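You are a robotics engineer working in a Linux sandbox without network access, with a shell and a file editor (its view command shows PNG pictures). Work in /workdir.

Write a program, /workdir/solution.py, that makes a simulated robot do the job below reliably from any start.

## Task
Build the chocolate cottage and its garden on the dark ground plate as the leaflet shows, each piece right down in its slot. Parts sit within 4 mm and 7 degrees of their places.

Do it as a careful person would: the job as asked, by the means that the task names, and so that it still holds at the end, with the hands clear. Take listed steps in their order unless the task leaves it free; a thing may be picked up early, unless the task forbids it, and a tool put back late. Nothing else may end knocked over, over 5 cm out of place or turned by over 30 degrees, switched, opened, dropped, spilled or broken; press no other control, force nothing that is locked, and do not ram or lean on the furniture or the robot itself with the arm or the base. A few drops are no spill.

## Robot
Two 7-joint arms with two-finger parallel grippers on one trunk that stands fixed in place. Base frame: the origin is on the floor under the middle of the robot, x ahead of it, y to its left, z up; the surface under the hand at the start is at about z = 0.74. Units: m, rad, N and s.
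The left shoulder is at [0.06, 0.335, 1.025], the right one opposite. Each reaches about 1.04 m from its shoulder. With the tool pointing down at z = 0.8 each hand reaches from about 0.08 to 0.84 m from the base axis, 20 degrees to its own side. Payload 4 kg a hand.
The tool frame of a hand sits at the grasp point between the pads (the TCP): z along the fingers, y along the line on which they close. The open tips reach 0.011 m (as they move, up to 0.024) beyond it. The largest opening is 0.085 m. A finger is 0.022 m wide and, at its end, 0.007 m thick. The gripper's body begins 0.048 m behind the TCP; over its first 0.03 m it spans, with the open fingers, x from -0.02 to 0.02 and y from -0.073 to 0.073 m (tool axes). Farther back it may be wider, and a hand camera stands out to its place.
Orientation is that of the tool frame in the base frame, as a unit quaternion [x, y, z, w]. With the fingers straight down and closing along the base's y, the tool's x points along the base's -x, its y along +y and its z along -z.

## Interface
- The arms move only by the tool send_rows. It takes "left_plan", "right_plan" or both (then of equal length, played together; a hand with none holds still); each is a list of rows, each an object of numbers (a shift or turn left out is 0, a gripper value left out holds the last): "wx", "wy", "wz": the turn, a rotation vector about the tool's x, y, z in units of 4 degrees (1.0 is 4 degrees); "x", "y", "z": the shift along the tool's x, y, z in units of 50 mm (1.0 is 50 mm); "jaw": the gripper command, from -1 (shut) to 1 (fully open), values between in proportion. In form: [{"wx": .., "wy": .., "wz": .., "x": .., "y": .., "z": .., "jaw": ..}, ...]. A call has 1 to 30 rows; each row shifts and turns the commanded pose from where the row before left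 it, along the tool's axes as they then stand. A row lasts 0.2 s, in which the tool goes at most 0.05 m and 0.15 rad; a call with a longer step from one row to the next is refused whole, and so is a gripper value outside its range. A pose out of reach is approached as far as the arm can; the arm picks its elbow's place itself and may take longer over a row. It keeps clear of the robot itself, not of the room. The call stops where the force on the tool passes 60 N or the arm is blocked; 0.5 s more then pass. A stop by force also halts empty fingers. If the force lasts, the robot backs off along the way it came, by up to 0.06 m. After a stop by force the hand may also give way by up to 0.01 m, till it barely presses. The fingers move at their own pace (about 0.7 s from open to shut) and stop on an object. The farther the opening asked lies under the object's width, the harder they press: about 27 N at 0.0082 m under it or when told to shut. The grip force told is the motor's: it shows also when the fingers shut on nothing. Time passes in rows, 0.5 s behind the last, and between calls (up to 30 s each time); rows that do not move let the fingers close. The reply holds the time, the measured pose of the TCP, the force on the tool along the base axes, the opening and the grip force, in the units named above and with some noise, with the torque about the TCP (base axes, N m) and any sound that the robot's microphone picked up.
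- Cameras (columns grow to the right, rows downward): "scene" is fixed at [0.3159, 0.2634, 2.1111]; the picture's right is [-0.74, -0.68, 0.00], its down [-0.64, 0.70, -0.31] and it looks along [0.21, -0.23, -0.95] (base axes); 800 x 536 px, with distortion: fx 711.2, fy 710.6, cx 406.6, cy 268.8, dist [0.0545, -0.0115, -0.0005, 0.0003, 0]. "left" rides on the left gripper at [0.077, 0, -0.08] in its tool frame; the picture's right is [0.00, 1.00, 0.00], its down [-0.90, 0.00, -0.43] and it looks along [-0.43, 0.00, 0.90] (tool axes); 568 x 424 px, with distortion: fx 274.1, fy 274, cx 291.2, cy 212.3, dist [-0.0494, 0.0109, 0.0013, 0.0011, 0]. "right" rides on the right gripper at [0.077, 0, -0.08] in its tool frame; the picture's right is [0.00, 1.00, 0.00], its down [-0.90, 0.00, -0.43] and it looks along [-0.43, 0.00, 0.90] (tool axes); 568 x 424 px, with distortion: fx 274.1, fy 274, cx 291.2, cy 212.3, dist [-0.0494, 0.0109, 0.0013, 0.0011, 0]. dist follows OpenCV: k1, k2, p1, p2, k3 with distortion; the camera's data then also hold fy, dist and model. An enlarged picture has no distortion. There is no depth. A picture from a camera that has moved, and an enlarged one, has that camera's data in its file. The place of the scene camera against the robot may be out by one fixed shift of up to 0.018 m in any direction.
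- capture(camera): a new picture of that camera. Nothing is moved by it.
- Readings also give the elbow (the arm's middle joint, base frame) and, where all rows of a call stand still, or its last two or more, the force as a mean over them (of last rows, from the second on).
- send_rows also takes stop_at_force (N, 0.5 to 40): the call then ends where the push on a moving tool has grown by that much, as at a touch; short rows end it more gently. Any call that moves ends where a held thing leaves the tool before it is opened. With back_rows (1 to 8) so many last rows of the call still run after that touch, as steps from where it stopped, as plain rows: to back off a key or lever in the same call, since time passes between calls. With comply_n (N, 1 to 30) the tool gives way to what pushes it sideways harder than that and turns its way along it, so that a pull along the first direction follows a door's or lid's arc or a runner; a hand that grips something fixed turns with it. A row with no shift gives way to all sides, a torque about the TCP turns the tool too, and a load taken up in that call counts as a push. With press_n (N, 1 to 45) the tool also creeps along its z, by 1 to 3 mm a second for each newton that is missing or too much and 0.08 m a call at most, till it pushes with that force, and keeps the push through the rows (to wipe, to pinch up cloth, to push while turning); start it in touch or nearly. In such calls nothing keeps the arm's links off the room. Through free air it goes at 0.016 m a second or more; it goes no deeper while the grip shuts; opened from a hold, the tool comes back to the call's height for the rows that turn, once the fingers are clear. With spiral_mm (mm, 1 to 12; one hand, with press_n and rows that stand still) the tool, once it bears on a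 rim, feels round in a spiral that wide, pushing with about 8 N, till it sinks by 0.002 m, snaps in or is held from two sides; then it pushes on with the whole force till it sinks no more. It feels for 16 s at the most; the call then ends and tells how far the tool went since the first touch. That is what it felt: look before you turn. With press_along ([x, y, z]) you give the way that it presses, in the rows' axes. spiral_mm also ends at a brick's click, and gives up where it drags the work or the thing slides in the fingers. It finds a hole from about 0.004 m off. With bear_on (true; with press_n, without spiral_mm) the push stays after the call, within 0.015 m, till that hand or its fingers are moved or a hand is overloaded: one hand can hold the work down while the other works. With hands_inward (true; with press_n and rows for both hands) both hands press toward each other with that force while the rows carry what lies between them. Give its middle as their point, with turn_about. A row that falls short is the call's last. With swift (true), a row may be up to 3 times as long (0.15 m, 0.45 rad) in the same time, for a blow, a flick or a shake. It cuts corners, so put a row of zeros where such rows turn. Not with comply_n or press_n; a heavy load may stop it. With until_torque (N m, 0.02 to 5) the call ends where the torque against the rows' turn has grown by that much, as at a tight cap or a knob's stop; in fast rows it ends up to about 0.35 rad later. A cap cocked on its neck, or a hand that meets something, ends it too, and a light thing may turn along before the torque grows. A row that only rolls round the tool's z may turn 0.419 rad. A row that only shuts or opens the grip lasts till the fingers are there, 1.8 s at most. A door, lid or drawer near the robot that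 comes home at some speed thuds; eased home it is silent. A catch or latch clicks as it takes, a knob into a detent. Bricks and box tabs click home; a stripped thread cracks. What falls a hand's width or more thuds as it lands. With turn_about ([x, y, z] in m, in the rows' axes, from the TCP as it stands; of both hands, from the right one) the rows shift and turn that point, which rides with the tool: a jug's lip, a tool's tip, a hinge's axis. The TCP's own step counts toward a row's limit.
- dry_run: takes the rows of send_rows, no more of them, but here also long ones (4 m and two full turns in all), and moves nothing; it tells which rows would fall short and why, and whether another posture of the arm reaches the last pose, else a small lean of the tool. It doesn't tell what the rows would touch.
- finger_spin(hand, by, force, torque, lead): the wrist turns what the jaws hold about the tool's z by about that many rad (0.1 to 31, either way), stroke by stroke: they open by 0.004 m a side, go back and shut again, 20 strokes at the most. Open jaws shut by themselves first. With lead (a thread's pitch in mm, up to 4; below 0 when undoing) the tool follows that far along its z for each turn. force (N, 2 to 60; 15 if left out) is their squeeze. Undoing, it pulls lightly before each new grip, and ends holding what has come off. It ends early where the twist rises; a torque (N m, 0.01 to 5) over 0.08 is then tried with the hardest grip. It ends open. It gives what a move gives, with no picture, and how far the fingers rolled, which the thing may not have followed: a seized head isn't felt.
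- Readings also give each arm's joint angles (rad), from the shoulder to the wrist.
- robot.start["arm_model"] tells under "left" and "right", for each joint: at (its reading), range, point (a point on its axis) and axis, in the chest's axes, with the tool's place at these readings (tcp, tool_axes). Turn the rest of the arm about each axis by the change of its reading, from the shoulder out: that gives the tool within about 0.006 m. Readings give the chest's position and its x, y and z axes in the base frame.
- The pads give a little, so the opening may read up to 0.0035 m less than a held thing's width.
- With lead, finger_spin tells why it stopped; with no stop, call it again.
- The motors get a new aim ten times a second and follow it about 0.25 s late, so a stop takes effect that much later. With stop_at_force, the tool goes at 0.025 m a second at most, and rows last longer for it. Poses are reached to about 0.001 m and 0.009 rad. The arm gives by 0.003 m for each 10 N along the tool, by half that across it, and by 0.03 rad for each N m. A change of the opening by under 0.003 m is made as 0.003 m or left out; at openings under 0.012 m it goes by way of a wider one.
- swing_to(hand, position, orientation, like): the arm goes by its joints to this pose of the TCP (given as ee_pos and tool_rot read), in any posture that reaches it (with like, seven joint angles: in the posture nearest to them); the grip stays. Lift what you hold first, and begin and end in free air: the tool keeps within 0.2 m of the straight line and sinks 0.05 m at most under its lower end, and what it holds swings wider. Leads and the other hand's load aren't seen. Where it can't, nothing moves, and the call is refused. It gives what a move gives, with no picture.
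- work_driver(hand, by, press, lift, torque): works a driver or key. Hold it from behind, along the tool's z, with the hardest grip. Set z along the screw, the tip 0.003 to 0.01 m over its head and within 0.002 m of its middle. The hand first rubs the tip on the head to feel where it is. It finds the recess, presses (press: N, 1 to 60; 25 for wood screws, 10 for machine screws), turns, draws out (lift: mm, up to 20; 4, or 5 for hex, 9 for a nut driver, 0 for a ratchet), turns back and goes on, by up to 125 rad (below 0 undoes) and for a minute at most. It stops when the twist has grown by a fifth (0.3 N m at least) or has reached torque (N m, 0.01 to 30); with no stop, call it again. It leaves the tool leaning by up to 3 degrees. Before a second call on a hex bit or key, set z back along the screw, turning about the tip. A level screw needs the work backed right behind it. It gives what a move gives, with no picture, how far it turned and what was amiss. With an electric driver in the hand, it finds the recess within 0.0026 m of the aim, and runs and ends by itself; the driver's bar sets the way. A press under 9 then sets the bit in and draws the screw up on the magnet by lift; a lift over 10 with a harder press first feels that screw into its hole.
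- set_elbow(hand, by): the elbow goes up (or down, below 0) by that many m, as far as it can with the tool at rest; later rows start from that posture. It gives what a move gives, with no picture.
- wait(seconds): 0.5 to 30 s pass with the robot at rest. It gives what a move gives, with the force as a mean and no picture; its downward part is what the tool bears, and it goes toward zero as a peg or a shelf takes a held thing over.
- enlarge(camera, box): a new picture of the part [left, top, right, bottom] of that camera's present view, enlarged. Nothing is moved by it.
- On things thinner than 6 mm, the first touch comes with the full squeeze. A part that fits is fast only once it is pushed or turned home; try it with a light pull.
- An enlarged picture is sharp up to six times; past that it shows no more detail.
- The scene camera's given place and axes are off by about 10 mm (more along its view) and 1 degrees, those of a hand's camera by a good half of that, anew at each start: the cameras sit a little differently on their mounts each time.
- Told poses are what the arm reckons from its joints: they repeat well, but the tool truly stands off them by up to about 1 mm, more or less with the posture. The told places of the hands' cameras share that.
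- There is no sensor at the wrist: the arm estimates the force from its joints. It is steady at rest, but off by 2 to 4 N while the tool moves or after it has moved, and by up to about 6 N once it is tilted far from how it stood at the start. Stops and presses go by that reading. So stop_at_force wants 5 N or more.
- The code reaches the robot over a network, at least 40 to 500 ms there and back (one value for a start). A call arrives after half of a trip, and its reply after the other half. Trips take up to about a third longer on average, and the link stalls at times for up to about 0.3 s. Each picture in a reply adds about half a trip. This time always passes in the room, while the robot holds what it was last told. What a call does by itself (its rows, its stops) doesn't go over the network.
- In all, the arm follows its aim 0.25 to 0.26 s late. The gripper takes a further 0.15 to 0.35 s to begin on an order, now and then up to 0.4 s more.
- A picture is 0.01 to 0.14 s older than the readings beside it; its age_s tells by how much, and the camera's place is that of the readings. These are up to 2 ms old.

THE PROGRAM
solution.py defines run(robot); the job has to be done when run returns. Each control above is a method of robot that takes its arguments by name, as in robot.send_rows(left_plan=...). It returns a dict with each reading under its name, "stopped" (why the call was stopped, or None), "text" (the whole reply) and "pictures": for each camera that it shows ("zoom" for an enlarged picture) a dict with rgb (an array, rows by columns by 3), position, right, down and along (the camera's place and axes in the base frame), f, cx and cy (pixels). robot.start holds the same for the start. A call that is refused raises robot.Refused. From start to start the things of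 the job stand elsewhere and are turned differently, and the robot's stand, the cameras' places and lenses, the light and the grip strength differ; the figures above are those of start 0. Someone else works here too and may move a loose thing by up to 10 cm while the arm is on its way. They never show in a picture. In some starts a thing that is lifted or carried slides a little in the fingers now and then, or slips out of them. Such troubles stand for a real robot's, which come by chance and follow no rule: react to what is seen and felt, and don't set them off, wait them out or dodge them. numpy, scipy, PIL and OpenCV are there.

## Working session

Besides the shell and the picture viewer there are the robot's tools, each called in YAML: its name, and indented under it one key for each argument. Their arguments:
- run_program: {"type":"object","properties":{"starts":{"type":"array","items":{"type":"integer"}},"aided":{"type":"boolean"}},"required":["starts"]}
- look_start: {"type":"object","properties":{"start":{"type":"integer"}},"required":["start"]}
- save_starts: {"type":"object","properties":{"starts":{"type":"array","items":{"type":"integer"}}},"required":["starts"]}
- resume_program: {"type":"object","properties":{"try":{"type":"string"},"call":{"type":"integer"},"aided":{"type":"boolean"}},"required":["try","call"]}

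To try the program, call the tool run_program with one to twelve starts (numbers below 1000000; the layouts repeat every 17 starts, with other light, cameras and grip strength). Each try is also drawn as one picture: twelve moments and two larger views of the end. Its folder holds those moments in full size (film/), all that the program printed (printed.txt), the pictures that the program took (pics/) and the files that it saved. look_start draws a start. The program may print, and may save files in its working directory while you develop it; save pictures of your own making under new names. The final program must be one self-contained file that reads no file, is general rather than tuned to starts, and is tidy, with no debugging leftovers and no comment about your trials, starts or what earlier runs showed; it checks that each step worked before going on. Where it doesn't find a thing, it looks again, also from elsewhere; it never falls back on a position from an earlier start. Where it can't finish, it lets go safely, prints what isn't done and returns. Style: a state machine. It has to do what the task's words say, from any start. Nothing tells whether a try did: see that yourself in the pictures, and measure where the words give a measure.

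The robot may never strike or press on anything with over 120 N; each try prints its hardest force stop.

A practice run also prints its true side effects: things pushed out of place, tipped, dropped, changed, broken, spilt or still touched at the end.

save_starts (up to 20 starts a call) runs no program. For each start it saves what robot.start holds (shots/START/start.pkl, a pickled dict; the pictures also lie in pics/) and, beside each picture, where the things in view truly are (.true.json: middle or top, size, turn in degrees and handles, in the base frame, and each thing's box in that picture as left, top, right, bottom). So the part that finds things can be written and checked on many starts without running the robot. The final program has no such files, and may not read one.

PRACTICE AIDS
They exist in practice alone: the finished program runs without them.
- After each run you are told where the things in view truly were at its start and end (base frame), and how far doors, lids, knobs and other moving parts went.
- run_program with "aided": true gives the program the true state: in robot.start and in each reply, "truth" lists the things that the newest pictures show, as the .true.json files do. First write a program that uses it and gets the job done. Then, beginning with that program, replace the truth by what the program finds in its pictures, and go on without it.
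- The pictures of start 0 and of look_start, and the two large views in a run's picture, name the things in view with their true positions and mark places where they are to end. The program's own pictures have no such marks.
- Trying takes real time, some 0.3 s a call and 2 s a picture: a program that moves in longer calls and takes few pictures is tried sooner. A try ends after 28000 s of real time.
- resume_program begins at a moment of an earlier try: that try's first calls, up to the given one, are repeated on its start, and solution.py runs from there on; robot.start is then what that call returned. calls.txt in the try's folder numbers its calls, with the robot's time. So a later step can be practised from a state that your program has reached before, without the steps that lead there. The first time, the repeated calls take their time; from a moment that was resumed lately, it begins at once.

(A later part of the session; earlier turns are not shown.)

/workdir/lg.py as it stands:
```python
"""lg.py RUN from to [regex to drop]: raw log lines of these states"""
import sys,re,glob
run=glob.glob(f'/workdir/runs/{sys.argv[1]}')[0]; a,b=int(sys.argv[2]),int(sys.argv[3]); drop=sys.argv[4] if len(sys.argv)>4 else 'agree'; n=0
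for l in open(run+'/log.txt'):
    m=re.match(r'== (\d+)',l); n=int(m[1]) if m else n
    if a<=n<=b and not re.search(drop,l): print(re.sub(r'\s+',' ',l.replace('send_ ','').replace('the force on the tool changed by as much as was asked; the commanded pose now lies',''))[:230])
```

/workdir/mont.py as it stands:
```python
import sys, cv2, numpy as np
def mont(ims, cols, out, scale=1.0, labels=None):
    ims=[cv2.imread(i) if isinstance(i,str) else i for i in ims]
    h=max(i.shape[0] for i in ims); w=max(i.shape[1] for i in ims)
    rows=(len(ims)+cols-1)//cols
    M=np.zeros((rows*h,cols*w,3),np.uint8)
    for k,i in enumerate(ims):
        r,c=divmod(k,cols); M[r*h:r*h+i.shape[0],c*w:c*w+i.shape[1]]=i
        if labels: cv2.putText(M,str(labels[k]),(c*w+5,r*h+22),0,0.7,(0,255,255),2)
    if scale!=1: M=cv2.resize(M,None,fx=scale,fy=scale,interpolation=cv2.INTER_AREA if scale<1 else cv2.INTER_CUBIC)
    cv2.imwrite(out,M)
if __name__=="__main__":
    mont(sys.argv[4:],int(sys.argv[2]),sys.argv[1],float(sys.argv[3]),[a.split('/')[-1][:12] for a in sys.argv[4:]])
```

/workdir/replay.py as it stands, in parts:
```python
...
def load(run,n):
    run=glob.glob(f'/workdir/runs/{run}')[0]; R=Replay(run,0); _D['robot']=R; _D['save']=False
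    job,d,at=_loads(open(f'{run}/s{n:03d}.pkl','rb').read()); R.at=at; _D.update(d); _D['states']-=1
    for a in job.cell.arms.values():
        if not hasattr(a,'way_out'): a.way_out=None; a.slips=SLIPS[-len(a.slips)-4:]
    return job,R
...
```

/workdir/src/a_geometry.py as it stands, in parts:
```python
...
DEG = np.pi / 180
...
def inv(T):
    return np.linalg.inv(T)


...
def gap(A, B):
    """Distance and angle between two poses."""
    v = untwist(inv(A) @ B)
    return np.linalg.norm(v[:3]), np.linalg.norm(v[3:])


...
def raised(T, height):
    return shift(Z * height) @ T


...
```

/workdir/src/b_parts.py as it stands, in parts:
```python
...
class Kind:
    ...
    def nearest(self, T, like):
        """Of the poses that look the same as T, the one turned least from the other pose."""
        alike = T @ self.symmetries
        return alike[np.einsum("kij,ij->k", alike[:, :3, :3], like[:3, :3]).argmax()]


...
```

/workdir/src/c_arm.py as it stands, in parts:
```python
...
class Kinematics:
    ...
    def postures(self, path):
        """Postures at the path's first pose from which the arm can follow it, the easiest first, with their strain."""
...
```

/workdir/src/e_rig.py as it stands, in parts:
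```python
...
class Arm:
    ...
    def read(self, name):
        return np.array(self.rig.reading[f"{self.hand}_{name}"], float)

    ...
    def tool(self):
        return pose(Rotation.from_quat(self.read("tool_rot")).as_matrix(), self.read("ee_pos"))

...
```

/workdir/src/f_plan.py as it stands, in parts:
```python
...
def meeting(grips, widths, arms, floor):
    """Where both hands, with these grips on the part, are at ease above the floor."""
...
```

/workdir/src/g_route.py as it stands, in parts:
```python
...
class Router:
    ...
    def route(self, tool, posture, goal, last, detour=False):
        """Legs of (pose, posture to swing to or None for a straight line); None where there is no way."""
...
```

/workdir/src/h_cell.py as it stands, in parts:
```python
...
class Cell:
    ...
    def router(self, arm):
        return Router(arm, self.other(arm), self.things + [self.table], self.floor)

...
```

```bash
cd /workdir && python3 sm.py '016_start5' 2>&1 | cut -c1-250;  python3 sm.py '016_start[0369]' 70 2>&1 | cut -c1-200 | grep -v "roof\|door"
```

```text
# 016_start5
 1SURVEY
2 back gable t100: 3.5 l w8 45 0 131 -> r w8 45 0 40 4.6 | 35/1.9 A 12/1.3 11/0.6 I -0/0.6 SEAT[ 0.04 0.21 -0.28 -0.13 0.02 0.09]
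11 front gable t185: 1.0 l w8 30 0 131 -> l w8 30 0 116 0.5 | 116/2.2 A 11/0.9 11/1.1 12/1.0 I -0/0.5 SEAT[ 0.19 -0.04 -0.21 -0.03 0.08 0.12]
19 right wall t245: 1.2 l w8 15 0 83 -> l w8 15 0 116 2.6 | 115/0.8 A 65/1.4 65/0.2 I 12/0.2 A I -0/0.5 SEAT[-0.11 -0.12 -0.13 -0. -0.04 0.05]
29 left wall t314: 0.8 l w8 15 0 72 -> l w8 15 0 116 0.7 | 116/1.1 A 64/1.0 65/0.6 I 11/1.7 A 12/0.6 I -0/0.7 SEAT[ 0.11 0.32 -0.18 0.05 -0.01 -0.01]
39 chimney t374: 1.2 l w20 30 0 72 -> l w20 30 0 116 2.9 | 116/1.1 A 10/0.6 I 1/0.2 SEAT[ 0.05 -0.01 0.21 0.08 -0. -0.12]
47 door t424: 1.6 l w26 15 0 70 -> l w26 15 0 131 2.8 | 130/0.6 A 12/0.4 I 0/0.5 SEAT[ 0.03 0.06 0. -0.07 0.01 -0.24]
55 right roof t477: 1.3 r w57 15 0 125 -> r w57 42 35 72 0.9 | 73/3.1 A 17/0.5 I 0/0.4 SEAT[-0.15 0.13 0.13 0. -0.37 -0.11]
63 left roof t538: 9.7 r w57 15 0 111 -> l w57 67 35 72 1.2 |* !!66 SETBACK the left arm was stopped: stopped in row 13 (left hand): the arm was blocked; the commanded pose is no 67RECOVER
68 left roof t601: 5.1 r - -> l w57 42 0 72 0.7 | 69/6.7 A 18/0.6 I 0/0.6 SEAT[ 0.11 0.27 0.01 0.04 -0.02 -0.17]
75 chimney top t667: 1.9 l w17 45 0 70 -> l w17 45 0 40 3.1 | 40/0.9 A 14/0.5 I 1/0.5 SEAT[ 0.26 -0.04 0.29 0.02 -0.1 -0. ]
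83 wafer roll t734: 2.7 r w11 15 0 70 -> r w11 15 0 40 2.3 | 44/0.9 A 12/0.4 I 4/0.5 SEAT[-1.46 -0.52 -0.03 -0.07 -0.04 0.01]
91 toadstool stalk t789: 1.7 l w14 15 0 70 -> l w14 15 0 139 11.0 | 138/0.7 A 12/0.3 I 1/0.2 SEAT[ 0.18 -0.02 0.11 -0.01 0.03 -0.03]
99 lower tree half t859: 0.9 r w6 30 0 121 -> r w6 30 0 127 1.1 | 128/1.0 A 10/0.7 I 0/0.9 SEAT[-0.03 0.21 -0.16 -0.06 0.05 0.71]
107 toadstool hat t925: 3.1 r w36 45 0 70 -> r w36 45 0 111 3.1 | 111/0.6 A 7/1.1 I -1/0.7 !!114 SETBACK the toadstool hat is 3.2 mm and 0.5 degrees off 115RECOVER
116 toadstool hat t1025: 0.6 r w36 1 0 114 -> r w36 0 0 111 11.9 | 110/0.6 A 7/0.3 I -2/0.3 !!123 SETBACK the toadstool hat is 3.3 mm and 0.8 degrees off 124RECOVER
125 toadstool hat t1121: 0.7 r w36 1 0 114 -> r w36 0 0 111 11.9 | 110/1.1 A 8/1.3 I -2/1.0 SEAT[-0.06 0.19 -1.76 -0.54 -0.14 0.09]
133 upper tree half t1212: 2.7 r w6 30 0 70 -> r w6 30 0 127 2.2 | 127/1.7 A 89/1.6 90/0.8 I 46/0.3 A I 11/1.1 A 11/0.3 I -0/0.2 SEAT[ 0.09 0.16 -0.14 0. 0.05 -0.21]
145 middle fence t1300: 1.2 r w46 0 0 70 -> r w46 0 0 121 3.4 | 117/1.0 A 11/0.4 I 0/0.6 SEAT[ 0.17 0.01 0.28 0.1 0.05 -0.03]
153 left fence t1352: 0.7 r w6 15 0 70 -> r w6 15 0 121 2.1 | 122/1.4 A 11/0.7 I 1/0.3 SEAT[0.12 0.11 0.23 0. 0.1 0.18]
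161 right fence t1403: 0.5 r w6 15 0 70 -> r w6 15 0 131 0.8 | 132/0.9 A 12/0.8 12/0.2 I 1/0.4 SEAT[-0.08 0.13 0.3 0. 0.08 0.21]
169  t1470: 170INSPECT
# 016_start0
 SEAT[ 0.04 0.43 0.14 -0.07 0.05 0.15]
72 chimney top t684: 1.7 l w17 45 0 70 -> l w17 45 0 40 6.7 | 40/1.3 A 14/0.9 I 0/1.0 SEAT[-0.43 -0.19 0.1 -0. -0.06 -0.01]
80 wafer roll t776: 2.7 r w11 15 0 70 -> r w11 15 0 40 2.1 | 43/2.4 A 12/0.2 I 4/0.7 SEAT[-0.05 -0.2 -0.23 -0.05 -0.04 0.01]
88 toadstool stalk t838: 1.7 r w14 30 0 70 -> r w14 30 0 139 8.9 | 138/0.9 A 13/1.1 12/0.5 I 1/0.1 SEAT[ 0.05 0.13 0.05 -0.03 -0.01 -0. ]
96 lower tree half t908: 1.8 r w6 45 0 121 -> r w6 45 0 128 1.3 | 127/2.1 A 12/0.9 12/0.8 I -1/0.4 SEAT[ 0.01 -0.15 -0.03 0.03 0.03 0.13]
104 toadstool hat t974: 3.2 r w36 45 0 70 -> r w36 45 35 111 2.7 | 110/1.6 A 8/0.5 I -2/0.3 !!111 SETBACK the toadstool hat is 3.4 mm and 0.5 degrees off 112RECOVER
113 toadstool hat t1089: 0.7 r w36 0 0 114 -> r w36 0 0 111 10.5 | 110/1.0 A 8/0.7 I -2/0.6 !!120 SETBACK the toadstool hat is 3.3 mm and 0.5 degrees off 121RECOVER
122 toadstool hat t1214: 0.6 r w36 0 0 114 -> r w36 0 0 111 11.7 | 110/1.4 A 8/0.7 I -2/0.4 !!129 SETBACK the toadstool hat is 3.3 mm and 0.3 degrees off 130RECOVER
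131 toadstool hat t1334: 0.7 r w36 0 0 114 -> r w36 0 0 111 12.4 | 110/1.6 A 8/0.6 I -3/0.8 !!138 SETBACK the toadstool hat is 3.3 mm and 0.4 degrees off 139RECOVER
# 016_start3
 SEAT[-0.05 -0.23 0.17 0.08 0.02 0.05]
71 chimney top t674: 2.0 r w17 45 0 70 -> r w17 45 0 40 6.1 | 40/3.1 A 14/0.2 I -0/0.3 SEAT[ 0.15 -0.06 0.02 0.05 -0.01 0.01]
79 wafer roll t757: 3.0 r w11 15 0 70 -> r w11 15 0 40 2.4 | 44/2.1 A 12/0.5 I 5/0.5 SEAT[-0.01 0.29 -0.09 0.03 -0.06 -0. ]
87 toadstool stalk t826: 1.9 r w14 15 0 70 -> r w14 15 0 139 8.6 | 139/2.7 A 12/1.1 11/0.5 I* 0/0.3 SEAT[-0.31 -0.03 0.15 -0. -0.03 0.03]
95 lower tree half t900: 2.5 l w6 45 0 121 -> l w6 45 0 128 2.1 | 127/1.7 A 12/0.9 11/0.5 I -0/0.6 SEAT[ 0.19 0.04 -0.21 0.01 0.02 0.17]
103 toadstool hat t978: 4.2 r w36 45 0 70 -> r w36 45 35 111 3.3 | 110/2.2 A 7/0.8 I -1/0.8 !!110 SETBACK the toadstool hat is 3.3 mm and 0.4 degrees off 111RECOVER
112 toadstool hat t1109: 0.5 r w36 15 0 114 -> r w36 15 0 111 6.3 | 109/0.7 A 7/0.3 I -2/0.5 !!119 SETBACK the toadstool hat is 3.3 mm and 0.2 degrees off 120RECOVER
121 toadstool hat t1221: 0.7 r w36 15 0 114 -> r w36 15 0 111 7.1 | 110/0.9 A 8/0.3 I -2/0.1 !!128 SETBACK the toadstool hat is 3.2 mm and 0.3 degrees off 129RECOVER
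130 toadstool hat t1344: 0.7 r w36 15 0 114 -> r w36 15 0 111 8.0 | 110/0.6 A 8/0.8 I -1/0.7 !!137 SETBACK the toadstool hat is 3.4 mm and 0.5 degrees off 138RECOVER
# 016_start6
79 chimney top t751: 1.4 l w17 30 0 70 -> l w17 30 0 40 5.2 | 40/1.4 A 14/0.4 I 0/0.6 SEAT[-0.01 -0.21 0.15 -0.03 0.03 -0.01]
87 wafer roll t827: 3.2 r w11 30 0 70 -> r w11 30 0 40 5.7 | 43/1.6 A 12/0.9 I 4/0.6 SEAT[-0.48 -0.48 -0.19 -0.04 0.09 0.01]
95 toadstool stalk t898: 1.6 r w14 30 0 70 -> r w14 30 0 139 8.8 | 139/1.4 A 13/1.1 11/0.6 I 1/0.3 SEAT[ 0.15 0.08 0.11 -0.02 -0. -0. ]
103 lower tree half t966: 1.3 r w6 30 0 121 -> r w6 30 0 127 2.5 | 127/1.8 A 12/1.3 11/0.6 I -1/0.4 SEAT[-0.11 -0.05 -0.22 -0.01 -0.02 0.54]
111 toadstool hat t1035: 4.0 l w36 45 0 70 -> l w36 45 35 111 2.2 | !!114 SETBACK the right hand finds no place to watch from 115RECOVER
116 toadstool hat t1100: 2.1 l - -> l w36 45 35 111 0.2 | !!117 SETBACK the right hand finds no place to watch from 118RECOVER
119 toadstool hat t1108: 2.3 l - -> l w36 45 35 111 0.2 | !!120 SETBACK the right hand finds no place to watch from 121RECOVER
122 toadstool hat t1117: 2.6 l - -> l w36 45 35 111 0.1 | !!123 SETBACK the right hand finds no place to watch from 124RECOVER
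# 016_start9
 SEAT[-0.16 -0.28 0.19 0.13 -0.05 0. ]
71 chimney top t646: 1.8 l w17 45 0 70 -> l w17 45 0 40 4.6 | 40/0.9 A 14/0.6 I -1/0.7 SEAT[-0.3 -0.28 0.11 -0.03 0.01 0.01]
79 wafer roll t733: 2.6 r w11 15 0 70 -> r w11 15 0 40 2.0 | 44/2.1 A 12/0.6 I 4/0.7 SEAT[-0.06 0.29 0.2 0.02 -0.1 -0.01]
87 toadstool stalk t801: 1.8 r w14 30 0 70 -> r w14 30 0 139 6.3 | 139/1.1 A 12/0.9 11/1.0 12/0.1 I 1/0.4 SEAT[ 0.12 -0.16 0.02 0.06 -0.01 0.01]
95 lower tree half t883: 3.5 r w6 45 0 121 -> l w6 45 0 128 1.0 | 127/2.1 A 12/0.5 I -1/1.0 SEAT[ 0.09 0.05 -0.17 -0.1 0.08 -0.02]
104 toadstool hat t993: 4.3 l w36 45 0 70 -> l w36 45 35 111 2.2 | 111/1.5 A 8/0.8 I -1/1.0 !!111 SETBACK the toadstool hat is 3.3 mm and 0.8 degrees off 112RECOVER
113 toadstool hat t1119: 0.8 r w36 16 0 114 -> r w36 15 0 111 6.8 | 110/1.1 A 8/1.1 I -2/1.0 !!120 SETBACK the toadstool hat is 3.3 mm and 0.2 degrees off 121RECOVER
122 toadstool hat t1213: 0.7 r w36 15 0 114 -> r w36 15 0 111 6.7 | 111/1.7 A 8/0.2 I -2/0.4 !!129 SETBACK the toadstool hat is 3.2 mm and 0.3 degrees off 130RECOVER
131 toadstool hat t1326: 0.7 r w36 15 0 114 -> r w36 15 0 111 8.1 | 110/1.2 A 8/1.1 I -2/1.5 !!138 SETBACK the toadstool hat is 3.4 mm and 0.4 degrees off 139RECOVER
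```

View /workdir/runs/016_start5/film.png

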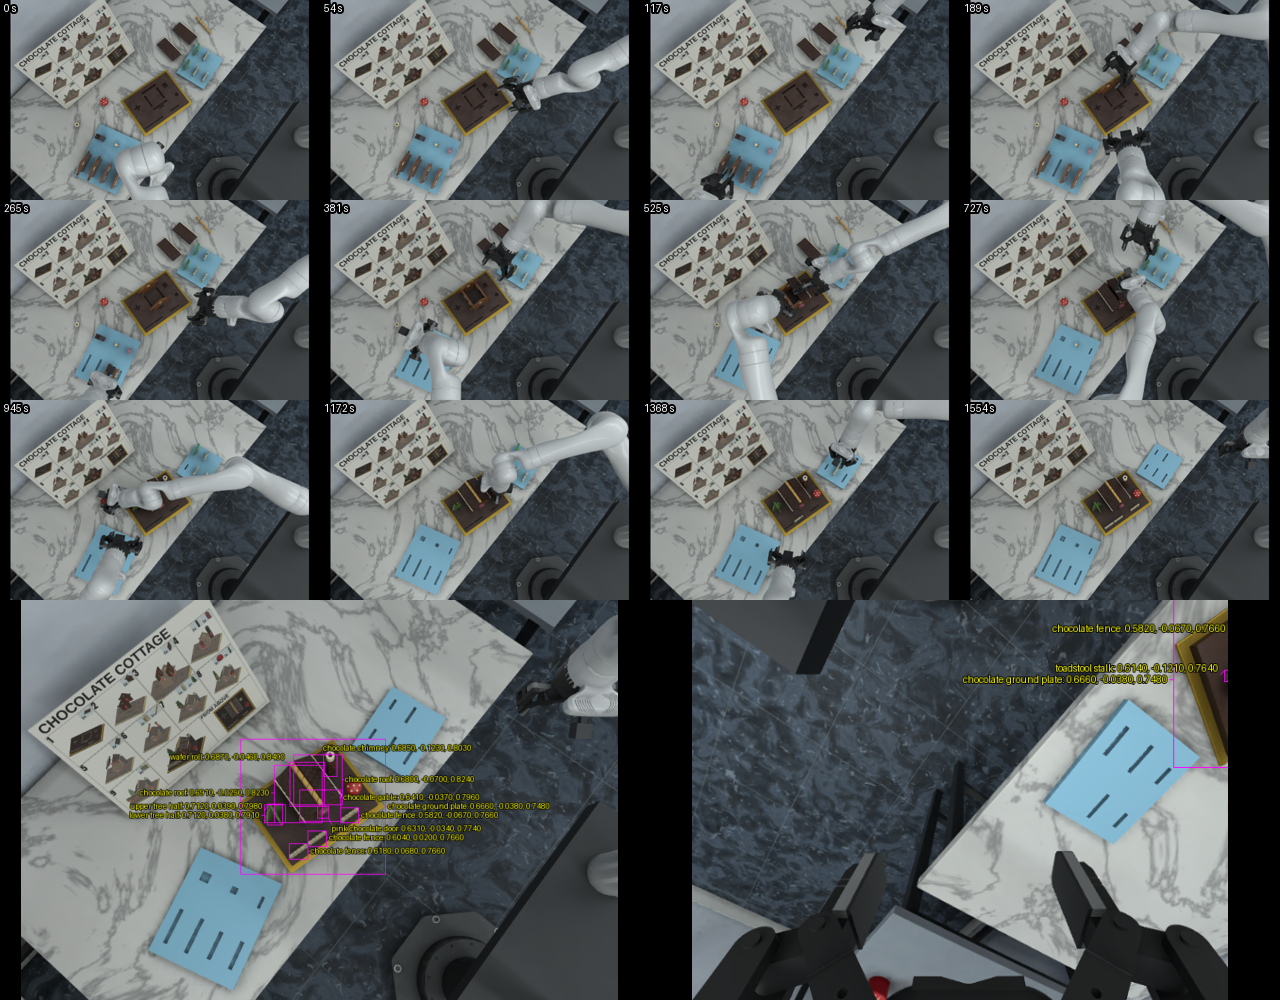

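```bash
cd /workdir && grep -n "^== " runs/016_start2/log.txt | grep "left roof" | head -1; python3 lg.py 016_start2 61 78 'agree' | cut -c1-200 | head -60; echo; python3 lg.py 016_start5 63 69 'agree' | cut -c1-200 | head -44
```

```text
538:== 61 CHECK [left roof] call 290 t 541 cpu 65
== 61 CHECK [left roof] call 290 t 541 cpu 65 
 291 r n1 jaw [ 703.7 -109.4 910.7] F [-2. 4. -1.] open 85.1 0.0 t 542 
 AT roof [721.8 -74. 824.4] yaw -84.6 tilt 39.9 
 SEAT right roof [-0.23 -0.23 0.13 -0.07 -0.08 0.04] 
 TRUE chocolate roof [723. -74. 824.] -85.0 40 
== 62 CHOOSE [left roof] call 293 t 542 cpu 66 
 PLAN 7.4 right w57 tilt 60 back 0 rise 70 -> left w57 tilt 40 back 0 rise 72 cpu 2.1 
== 63 LOCATE [left roof] call 293 t 542 cpu 68 
 294 r n1 [ 703.4 -109.6 922.4] F [-1. 3. 0.] open 85.1 0.0 t 547 
 295 swing r n0 [ 400.1 -400.9 1019.6] F [ 0. 2. -1.] open 85.1 0.1 t 551 dq 0.05 
 296 swing r n0 [ 812.1 -330. 894.1] F [-2. 1. 0.] open 85.1 0.1 t 556 dq 0.00 
 297 r n2 [ 812.7 -330.7 856.5] F [-1. 1. 1.] open 85.1 0.1 t 557 
 AT roof [ 891.8 -366. 749.1] yaw -114.3 tilt 0.0 
 TRUE chocolate roof [ 891. -366. 749.] -114.0 0 
== 64 PICK [left roof] call 298 t 557 cpu 68 
 299 r n1 jaw [ 812.6 -330.5 856.7] F [-1. 1. 1.] open 69.2 0.1 t 559 
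 300 r n2 [ 848.6 -346.5 833.3] F [-2. 2. 0.] open 69.2 0.0 t 560 
 301 r n8 [ 847.4 -346.2 803.2] F [-0. 1. 1.] open 69.2 0.1 t 562 
 303 r n10 [ 848.1 -345.6 763.5] F [-1. 1. 0.] open 69.2 0.0 t 566 
 304 r n1 jaw [ 848.1 -345.3 763.8] F [-1. 1. 0.] open 57.3 17.0 t 567 
 305 r n4 [ 848.3 -345.8 783. ] F [-1. 2. -2.] open 57.3 16.2 t 568 
 306 r n2 [ 849. -345.6 834.1] F [-1. 1. -2.] open 57.3 17.3 t 570 
== 65 HAND_OVER [left roof] call 306 t 570 cpu 68 
 307 r n5 [ 798. -343.9 948.7] F [-1. 1. 0.] open 57.3 16.1 t 573 
 308 swing r n0 [445.4 -92.9 977.8] F [-1. 4. -1.] open 57.3 17.0 t 580 dq 0.03 
 309 r n5 [555.3 -24.3 958.6] F [-1. 2. 0.] open 57.3 16.9 t 582 
 SETBACK the hands find no way to meet 
== 66 RECOVER [left roof] call 309 t 582 cpu 68 
== 67 CHOOSE [left roof] call 309 t 582 cpu 68 
 PLAN 5.4 right - -> left w57 tilt 40 back 0 rise 72 cpu 0.6 
== 68 HAND_OVER [left roof] call 309 t 582 cpu 69 
 310 swing r n0 [560.1 -25.5 960.3] F [-0. 2. -0.] open 57.3 16.5 t 586 dq 0.03 
 311 swing l n0 [ 516. 85.2 1050.7] F [ 1. 1. -1.] open 85.1 0.0 t 588 dq 0.08 
 312 l n3 [ 560.3 60.6 1001.2] F [2. 1. 0.] open 85.1 0.0 t 590 
 315 l n1 jaw [ 560.6 61.6 1001.3] F [2. 2. 0.] open 69.2 0.1 t 592 
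 316 l n1 [560.4 46.3 979.9] F [1. 0. 0.] open 69.2 0.1 t 593 
 317 l n12 [560.8 24.4 938.9] F [1. 1. 0.] open 69.2 0.0 t 596 
 318 l n1 [561.1 24.5 940.5] F [ 1. 0. -0.] open 69.2 0.0 t 597 
 319 l n1 jaw [561.3 24.6 940.6] F [1. 1. 1.] open 57.3 16.4 t 599 
 320 r n1 jaw [560.2 -25.7 960.3] F [-1. 1. 1.] open 69.6 0.1 t 600 
 321 r n12 [ 560.7 -60.5 1021.2] F [-1. 3. -0.] open 69.6 0.1 t 603 
== 69 CARRY [left roof] call 321 t 603 cpu 69 
 REFUSED swing_to was refused: it found no way there; nothing moved 
 REFUSED swing_to was refused: it found no way there; nothing moved 
 REFUSED swing_to was refused: it found no way there; nothing moved 
 REFUSED swing_to was refused: it found no way there; nothing moved 
 322 swing r n0 [ 400.5 -399.5 1019.8] F [0. 1. 0.] open 69.6 0.0 t 608 dq 0.02 
 323 l n2 [519.1 49.9 939.4] F [1. 1. 1.] open 57.7 17.0 t 610 
 REFUSED swing_to was refused: it found no way there; nothing moved 
 REFUSED swing_to was refused: it found no way there; nothing moved 
 REFUSED swing_to was refused: it found no way there; nothing moved 
 SETBACK the left arm finds no free way 
== 70 RECOVER [left roof] call 323 t 610 cpu 70 
== 71 CHOOSE [left roof] call 323 t 610 cpu 70 
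 PLAN 1.4 left - -> left w57 tilt 40 back 0 rise 72 cpu 0.0 
== 72 CARRY [left roof] call 323 t 610 cpu 70 
 REFUSED swing_to was refused: it found no way there; nothing moved 
 324 swing l n0 [514.6 127.2 959.5] F [ 1. 2. -0.] open 48.5 0.1 t 614 STOP stopped (left hand): the held thing left the tool; the commanded pose is now the measured one heard: thud dq 1.88 
 SETBACK the roof slipped out of the left hand 
== 73 RECOVER [left roof] call 324 t 614 cpu 70 

== 63 CHOOSE [left roof] call 307 t 538 cpu 62 
 PLAN 9.7 right w57 tilt 15 back 0 rise 111 -> left w57 tilt 67 back 35 rise 72 cpu 1.2 
== 64 LOCATE [left roof] call 307 t 538 cpu 63 
 308 r n1 [650.9 -98.3 921.3] F [-2. 1. -0.] open 85.3 0.0 t 541 
 309 r n1 [650.9 -98. 921.1] F [-2. 1. -0.] open 85.3 0.0 t 542 
 310 swing r n0 [ 674.7 -271.7 969.2] F [0. 0. 1.] open 85.3 0.0 t 554 dq 0.01 
 311 r n3 [ 723.6 -266.9 919.4] F [-0. 1. 1.] open 85.3 0.0 t 555 
 AT roof [ 783.9 -276.4 748.7] yaw -98.3 tilt 0.0 
 TRUE chocolate roof [ 783. -277. 749.] -99.0 0 
== 65 PICK [left roof] call 312 t 555 cpu 63 
 313 r n1 jaw [ 723.5 -267.4 919.7] F [-0. 1. 1.] open 69.3 0.1 t 556 
 314 r n2 [ 735.9 -268.3 876.5] F [-0. 2. 2.] open 69.3 0.1 t 557 
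 315 r n18 [ 736.6 -270.8 805.1] F [0. 0. 2.] open 69.3 0.1 t 561 
 317 r n12 [ 736. -269.4 764.8] F [1. 1. 3.] open 69.3 0.1 t 564 
 318 r n1 jaw [ 735.9 -269.5 764.9] F [1. 1. 3.] open 57.3 29.0 t 566 
 319 r n4 [ 735.4 -269. 785.4] F [ 0. 2. -0.] open 57.3 28.5 t 567 
 320 r n4 [ 735.7 -269.8 876.5] F [1. 0. 0.] open 57.5 28.7 t 568 
== 66 HAND_OVER [left roof] call 320 t 568 cpu 63 
 321 r n6 [ 625.2 -280.5 1010.1] F [1. 1. 1.] open 57.5 29.2 t 570 
 322 swing r n0 [524.8 -55.9 987. ] F [-2. 1. 1.] open 57.3 29.0 t 583 dq 0.03 
 323 r n3 [566.9 -30.9 937.4] F [-1. -1. 2.] open 57.3 28.8 t 584 
 324 swing l n0 [ 481.3 97.9 1060.3] F [-2. -1. 0.] open 85.3 0.0 t 593 dq 0.02 
 325 l n3 [ 525.3 72.8 1010.1] F [-4. -1. 4.] open 85.3 0.0 t 594 
 328 l n1 jaw [ 525.2 73.1 1009.9] F [-4. -1. 3.] open 69.3 0.0 t 598 
 329 l n13 [595.5 81.1 880.2] F [-2. -2. -2.] open 69.3 0.2 t 601 STOP stopped in row 13 (left hand): the arm was blocked; the commanded pose is now the measured one 
 SETBACK the left arm was stopped: stopped in row 13 (left hand): the arm was blocked; the commanded pose is now the measured one 
== 67 RECOVER [left roof] call 329 t 601 cpu 65 
== 68 CHOOSE [left roof] call 329 t 601 cpu 65 
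 PLAN 5.1 right - -> left w57 tilt 42 back 0 rise 72 cpu 0.7 
== 69 HAND_OVER [left roof] call 329 t 601 cpu 66 
 330 l n1 jaw [596.3 81.3 879.1] F [-2. -1. -1.] open 85.3 0.0 t 603 
 331 l n4 [596.6 82.1 991.8] F [-4. -3. -2.] open 85.3 0.0 t 604 
 332 l n1 [596.6 82. 992.8] F [-4. -2. -2.] open 85.3 0.2 t 605 
 333 swing l n0 [ 399.9 399.7 1020. ] F [-1. -1. 0.] open 85.3 0.1 t 609 dq 0.01 
 334 r n4 [ 523.1 -56.6 1034.5] F [-0. 0. 0.] open 57.3 28.8 t 611 
 335 swing r n0 [552.6 -36.6 965.2] F [-2. -1. 2.] open 57.3 28.5 t 613 dq 0.02 
 336 r n1 [553.1 -37.7 964.3] F [-2. -1. 2.] open 57.3 28.6 t 614 
 337 swing l n0 [545.2 90.4 973.5] F [-2. -0. 2.] open 85.3 0.1 t 619 dq 0.04 
 340 l n1 jaw [545.2 90.6 973.5] F [-2. -0. 1.] open 69.3 0.0 t 621 
 341 l n1 [552.9 71.1 960.6] F [-2. -1. 0.] open 69.3 0.1 t 622 
 342 l n12 [568.6 36.1 936.2] F [-1. -2. 1.] open 69.3 0.1 t 625 
 343 l n1 [568.3 36.4 934.9] F [-2. -1. 1.] open 69.3 0.1 t 626 
 344 l n1 [567.5 36.1 935.7] F [-2. -2. 1.] open 69.3 0.0 t 626 
 345 l n1 jaw [568.1 37. 936. ] F [-1. 1. 1.] open 54.5 29.2 t 628 
```

```bash
cd /workdir && cat > /tmp/t11.py <<'E'
import sys; sys.argv=['x']
exec(open('/workdir/replay.py').read().split("if __name__")[0])
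for n in (65,69,72):
    job,R=load('016_start2',n); cell,p=job.cell,job.plan
    if n==65:
        print({h:t for h,t in p.meeting.postures.items()}, p.meeting.part[:3,3]); continue
    arm,piece,way=p.placer,p.piece,p.place
    part=piece.kind.nearest(job.seat,way.part); tool=part@inv(piece.local); goal=raised(tool,way.rise)
    print(n,'q',arm.joints,'goal q',way.posture,'tool',arm.tool[:3,3],'z',arm.tool[:3,2],'x',arm.tool[:3,0],'\n goal',goal[:3,3],goal[:3,2],goal[:3,0],'angle',gap(arm.tool,goal)[1]/DEG)
    for det in (False,True):
        legs=cell.router(arm).route(arm.tool,arm.joints,goal,way.posture,det); print(det,[(T[:3,3],q) for T,q in legs])
print(arm.model.limits.T, arm.model.resting)
job,R=load('016_start2',73); print(job.cell.arms['left'].joints)
for c,r in R.replies[R.at-3:R.at]: print(r if isinstance(r,str) else r['text'][:600])
E
python3 /tmp/t11.py; grep -h -B3 "slipped" runs/016_start[68]/log.txt runs/014_start2/log.txt | cut -c1-230; grep -c REFUSED runs/016_start*/log.txt
```

```text
{'left': array([[ 0.4 ,  0.28,  0.1 ,  1.99, -1.06,  0.43, -0.86],
       [ 0.37,  0.45, -0.02,  1.93, -1.28,  0.31, -0.65]]), 'right': array([[-0.59,  0.79, -1.55,  1.95,  1.26,  0.65,  0.21],
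       [-0.39,  0.84, -1.32,  1.91,  1.44,  0.55,  0.06]])} [0.58 0.01 0.92]
69 q [-0.27  0.95 -1.17  1.42  0.49  0.94 -2.33] goal q [-0.12  1.24 -1.21  0.89  0.54  1.04  2.52] tool [0.56 0.02 0.94] z [-0.01 -0.51 -0.86] x [ 0.01  0.86 -0.51] 
 goal [ 0.71 -0.02  0.91] [ 0.06 -0.64 -0.77] [-1.   -0.09  0.  ] angle 95.21737011610408
False [(array([0.6 , 0.05, 0.94]), array([-0.42,  1.06, -1.27,  1.46,  0.52,  0.81,  2.39])), (array([ 0.71, -0.02,  0.91]), None)]
True [(array([0.4 , 0.4 , 1.02]), array([-1.21,  0.65, -1.65,  1.78,  0.65,  1.45,  0.1 ])), (array([ 0.71, -0.02,  0.92]), array([-0.12,  1.24, -1.21,  0.89,  0.54,  1.05,  2.52])), (array([ 0.71, -0.02,  0.91]), None)]
72 q [-0.38  0.89 -1.21  1.6   0.48  0.86 -2.35] goal q [-0.14  1.38 -1.56  0.89  0.94  1.16  2.36] tool [0.52 0.05 0.94] z [-0.   -0.51 -0.86] x [ 0.01  0.86 -0.51] 
 goal [ 0.71 -0.02  0.91] [ 0.06 -0.64 -0.77] [-1.   -0.09  0.  ] angle 95.18924000912256
False [(array([ 0.71, -0.02,  0.92]), array([-0.14,  1.38, -1.56,  0.89,  0.93,  1.17,  2.36])), (array([ 0.71, -0.02,  0.91]), None)]
True [(array([0.4 , 0.4 , 1.02]), array([-1.21,  0.65, -1.65,  1.78,  0.65,  1.45,  0.01])), (array([ 0.71, -0.02,  0.92]), array([-0.14,  1.38, -1.56,  0.89,  0.93,  1.17,  2.36])), (array([ 0.71, -0.02,  0.91]), None)]
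[[-3.05 -2.2  -3.05  0.03 -3.05 -2.04 -3.05]
 [ 3.05  2.2   3.05  2.53  3.05  2.04  3.05]] [-1.21  0.65 -1.65  1.78  0.65  1.45  2.59]
[-0.43  0.9  -1.23  1.43  0.43  1.23 -1.88]
swing_to was refused: it found no way there; nothing moved
swing_to was refused: it found no way there; nothing moved
time_s: 613.6
left_ee_pos: [0.5146, 0.1272, 0.9595]
left_tool_rot: [0.814, 0.541, -0.176, 0.122]
left_force: [1.3, 1.7, -0.2]
left_moment: [-0.45, 0.15, -0.45]
left_opening: 0.0485
left_gripper_force: 0.1
left_joint angles: [-0.433, 0.901, -1.227, 1.431, 0.433, 1.232, -1.876]
left_elbow: [0.352, 0.4749, 1.2909]
right_ee_pos: [0.4006, -0.3996, 1.0201]
right_tool_rot: [0.815, 0.579, 0.001, 0.002]
right_force: [-0.5, 2.1, -0.3]
right_moment: [-0.32, 0.0, -0.12]
right_opening: 0.0696
right_gripper_force: 0.1
right_joint angles: [-1.216, 0.628, -1.628, 1.784, 0.635, 1.429, 0.709]
right_elbow: [0.13
   180 send_ l n1 jaw [611.5 327.1 817.5] F [-2.  3.  1.] open 7.9 27.8 t 365  
   181 send_ l n4  [611.7 327.5 838. ] F [-1.  2. -2.] open 7.9 26.6 t 366  
   182 send_ l n2  [611.7 326.4 889.1] F [-1.  3. -1.] open 0.0 22.4 t 367 STOP stopped in row 2 (left hand): the held thing left the tool; the commanded pose is now the measured one 
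  SETBACK the side wall slipped out of the left hand
--
   272 send_ r n1 jaw [ 741.7 -291.1  766.3] F [0. 1. 0.] open 57.2 27.2 t 535  
   273 send_ r n4  [ 742.3 -291.3  787.2] F [ 1.  2. -1.] open 57.2 26.9 t 536  
   274 send_ r n3  [ 741.4 -290.1  876.2] F [1. 0. 0.] open 48.4 0.0 t 538 STOP stopped in row 3 (right hand): the held thing left the tool; the commanded pose is now the measured one heard: thud 
  SETBACK the roof slipped out of the right hand
--
   494 send_ r n1 jaw [ 649.6 -313.7  823.7] F [-2. -2.  0.] open 4.8 30.2 t 957  
   495 send_ r n4  [ 649.2 -313.6  843.6] F [-0. -2.  2.] open 4.0 1.7 t 959  
   496 send_ r n4  [ 649.5 -312.8  862.9] F [-0. -2.  2.] open 0.0 24.4 t 960 STOP stopped in row 1 (right hand): the held thing left the tool; the commanded pose is now the measured one 
  SETBACK the lower tree half slipped out of the right hand
--
   111 swing r n0  [ 399.8 -400.3 1020.3] F [ 0.  0. -0.] open 85.1 0.1 t 230  dq 0.01
   112 send_ l n4  [ 496.5  300.9 1003.6] F [ 1.  3. -2.] open 8.1 19.8 t 232  
   113 swing l n0  [678.1   5.3 987.5] F [ 2. -1.  1.] open 0.0 16.5 t 239 STOP stopped (left hand): the held thing left the tool; the commanded pose is now the measured one heard: thud dq 0.31
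  SETBACK the side wall slipped out of the left hand
runs/016_start0/log.txt:0
runs/016_start2/log.txt:8
runs/016_start3/log.txt:0
runs/016_start5/log.txt:0
runs/016_start6/log.txt:0
runs/016_start7/log.txt:0
runs/016_start8/log.txt:0
runs/016_start9/log.txt:0
```

```bash
cd /workdir && python3 -c "import mujoco" 2>&1 | tail -1; grep -n "SETBACK" -B14 runs/016_start7/log.txt | head -24 | cut -c1-170; n=$(grep -B40 "SETBACK the chimney is 5" runs/016_start7/log.txt | grep "^==" | tail -1 | awk '{print $2}'); echo $n; python3 replay.py 016_start7 $n | tail -12 | cut -c1-150
```

```text
678-      agree chimney 0.89 n88 pic133
679-   367 send_ l n2  [602.8   9.1 933.8] F [-1. -0. -1.] open 85.3 0.0 t 627  
680-   368 send_ l n1  [602.6   8.9 934.5] F [-1. -2. -2.] open 85.3 0.0 t 628  
681-   369 swing l n0  [ 400.1  399.5 1019.8] F [-0.  0. -0.] open 85.3 0.0 t 634  dq 0.05
682-   370 swing l n0  [680.3  -1.5 930.3] F [-1.  0. -1.] open 85.3 0.0 t 638  dq 0.10
683-      agree ground plate 0.88 n225 pic134 [-0.2 -0.5 -0.3 -0.1 -0.1 -0.2]
684-      agree chimney 0.60 n119 pic134
685-      agree chimney 0.90 n124 pic134
686-      agree chimney 0.90 n124 pic134
687-   372 swing r n0  [ 677.5 -172.5  937.9] F [ 2. -2.  0.] open 85.3 0.2 t 649  dq 0.02
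688-      agree ground plate 0.75 n217 pic135 [-0.  -0.2 -0.2  0.  -0.1 -0. ]
689-      agree chimney 0.53 n137 pic135
690-      agree chimney 0.89 n139 pic135
691-      agree chimney 0.89 n139 pic135
692:  SETBACK the chimney is 5.1 mm and 5.2 degrees off
693-== 71 RECOVER [chimney] call 373 t 649 cpu 92
694-== 72 CHOOSE [chimney] call 373 t 649 cpu 92
695-    PLAN 0.6 right w20 tilt 16 back 0 rise 121 -> right w20 tilt 15 back 0 rise 121 cpu 2.5
696-== 73 LOCATE [chimney] call 373 t 649 cpu 94
697-   374 swing l n0  [ 400.1  399.7 1020.5] F [1. 0. 1.] open 85.3 0.0 t 656  dq 0.07
698-   375 swing r n0  [ 695.  -119.6 1016.8] F [ 1. -2. -0.] open 85.3 0.2 t 665  dq 0.10
699-      agree ground plate 0.80 n494 pic136 [-0.1 -0.1  0.4 -0.1  0.  -0. ]
700-      agree chimney 0.12 n57 pic136
701:  SETBACK the chimney is not where it was
70
      agree ground plate 0.88 n225 pic134 [-0.2 -0.5 -0.3 -0.1 -0.1 -0.2]
      agree chimney 0.60 n119 pic134
      agree chimney 0.90 n124 pic134
      agree chimney 0.90 n124 pic134
   372 swing r n0  [ 677.5 -172.5  937.9] F [ 2. -2.  0.] open 85.3 0.2 t 649  dq 0.02
      agree ground plate 0.75 n217 pic135 [-0.  -0.2 -0.2  0.  -0.1 -0. ]
      agree chimney 0.53 n137 pic135
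      agree chimney 0.89 n139 pic135
      agree chimney 0.89 n139 pic135
  SETBACK the chimney is 5.1 mm and 5.2 degrees off
ENDED Setback('the chimney is 5.1 mm and 5.2 degrees off')
45 overlays
```

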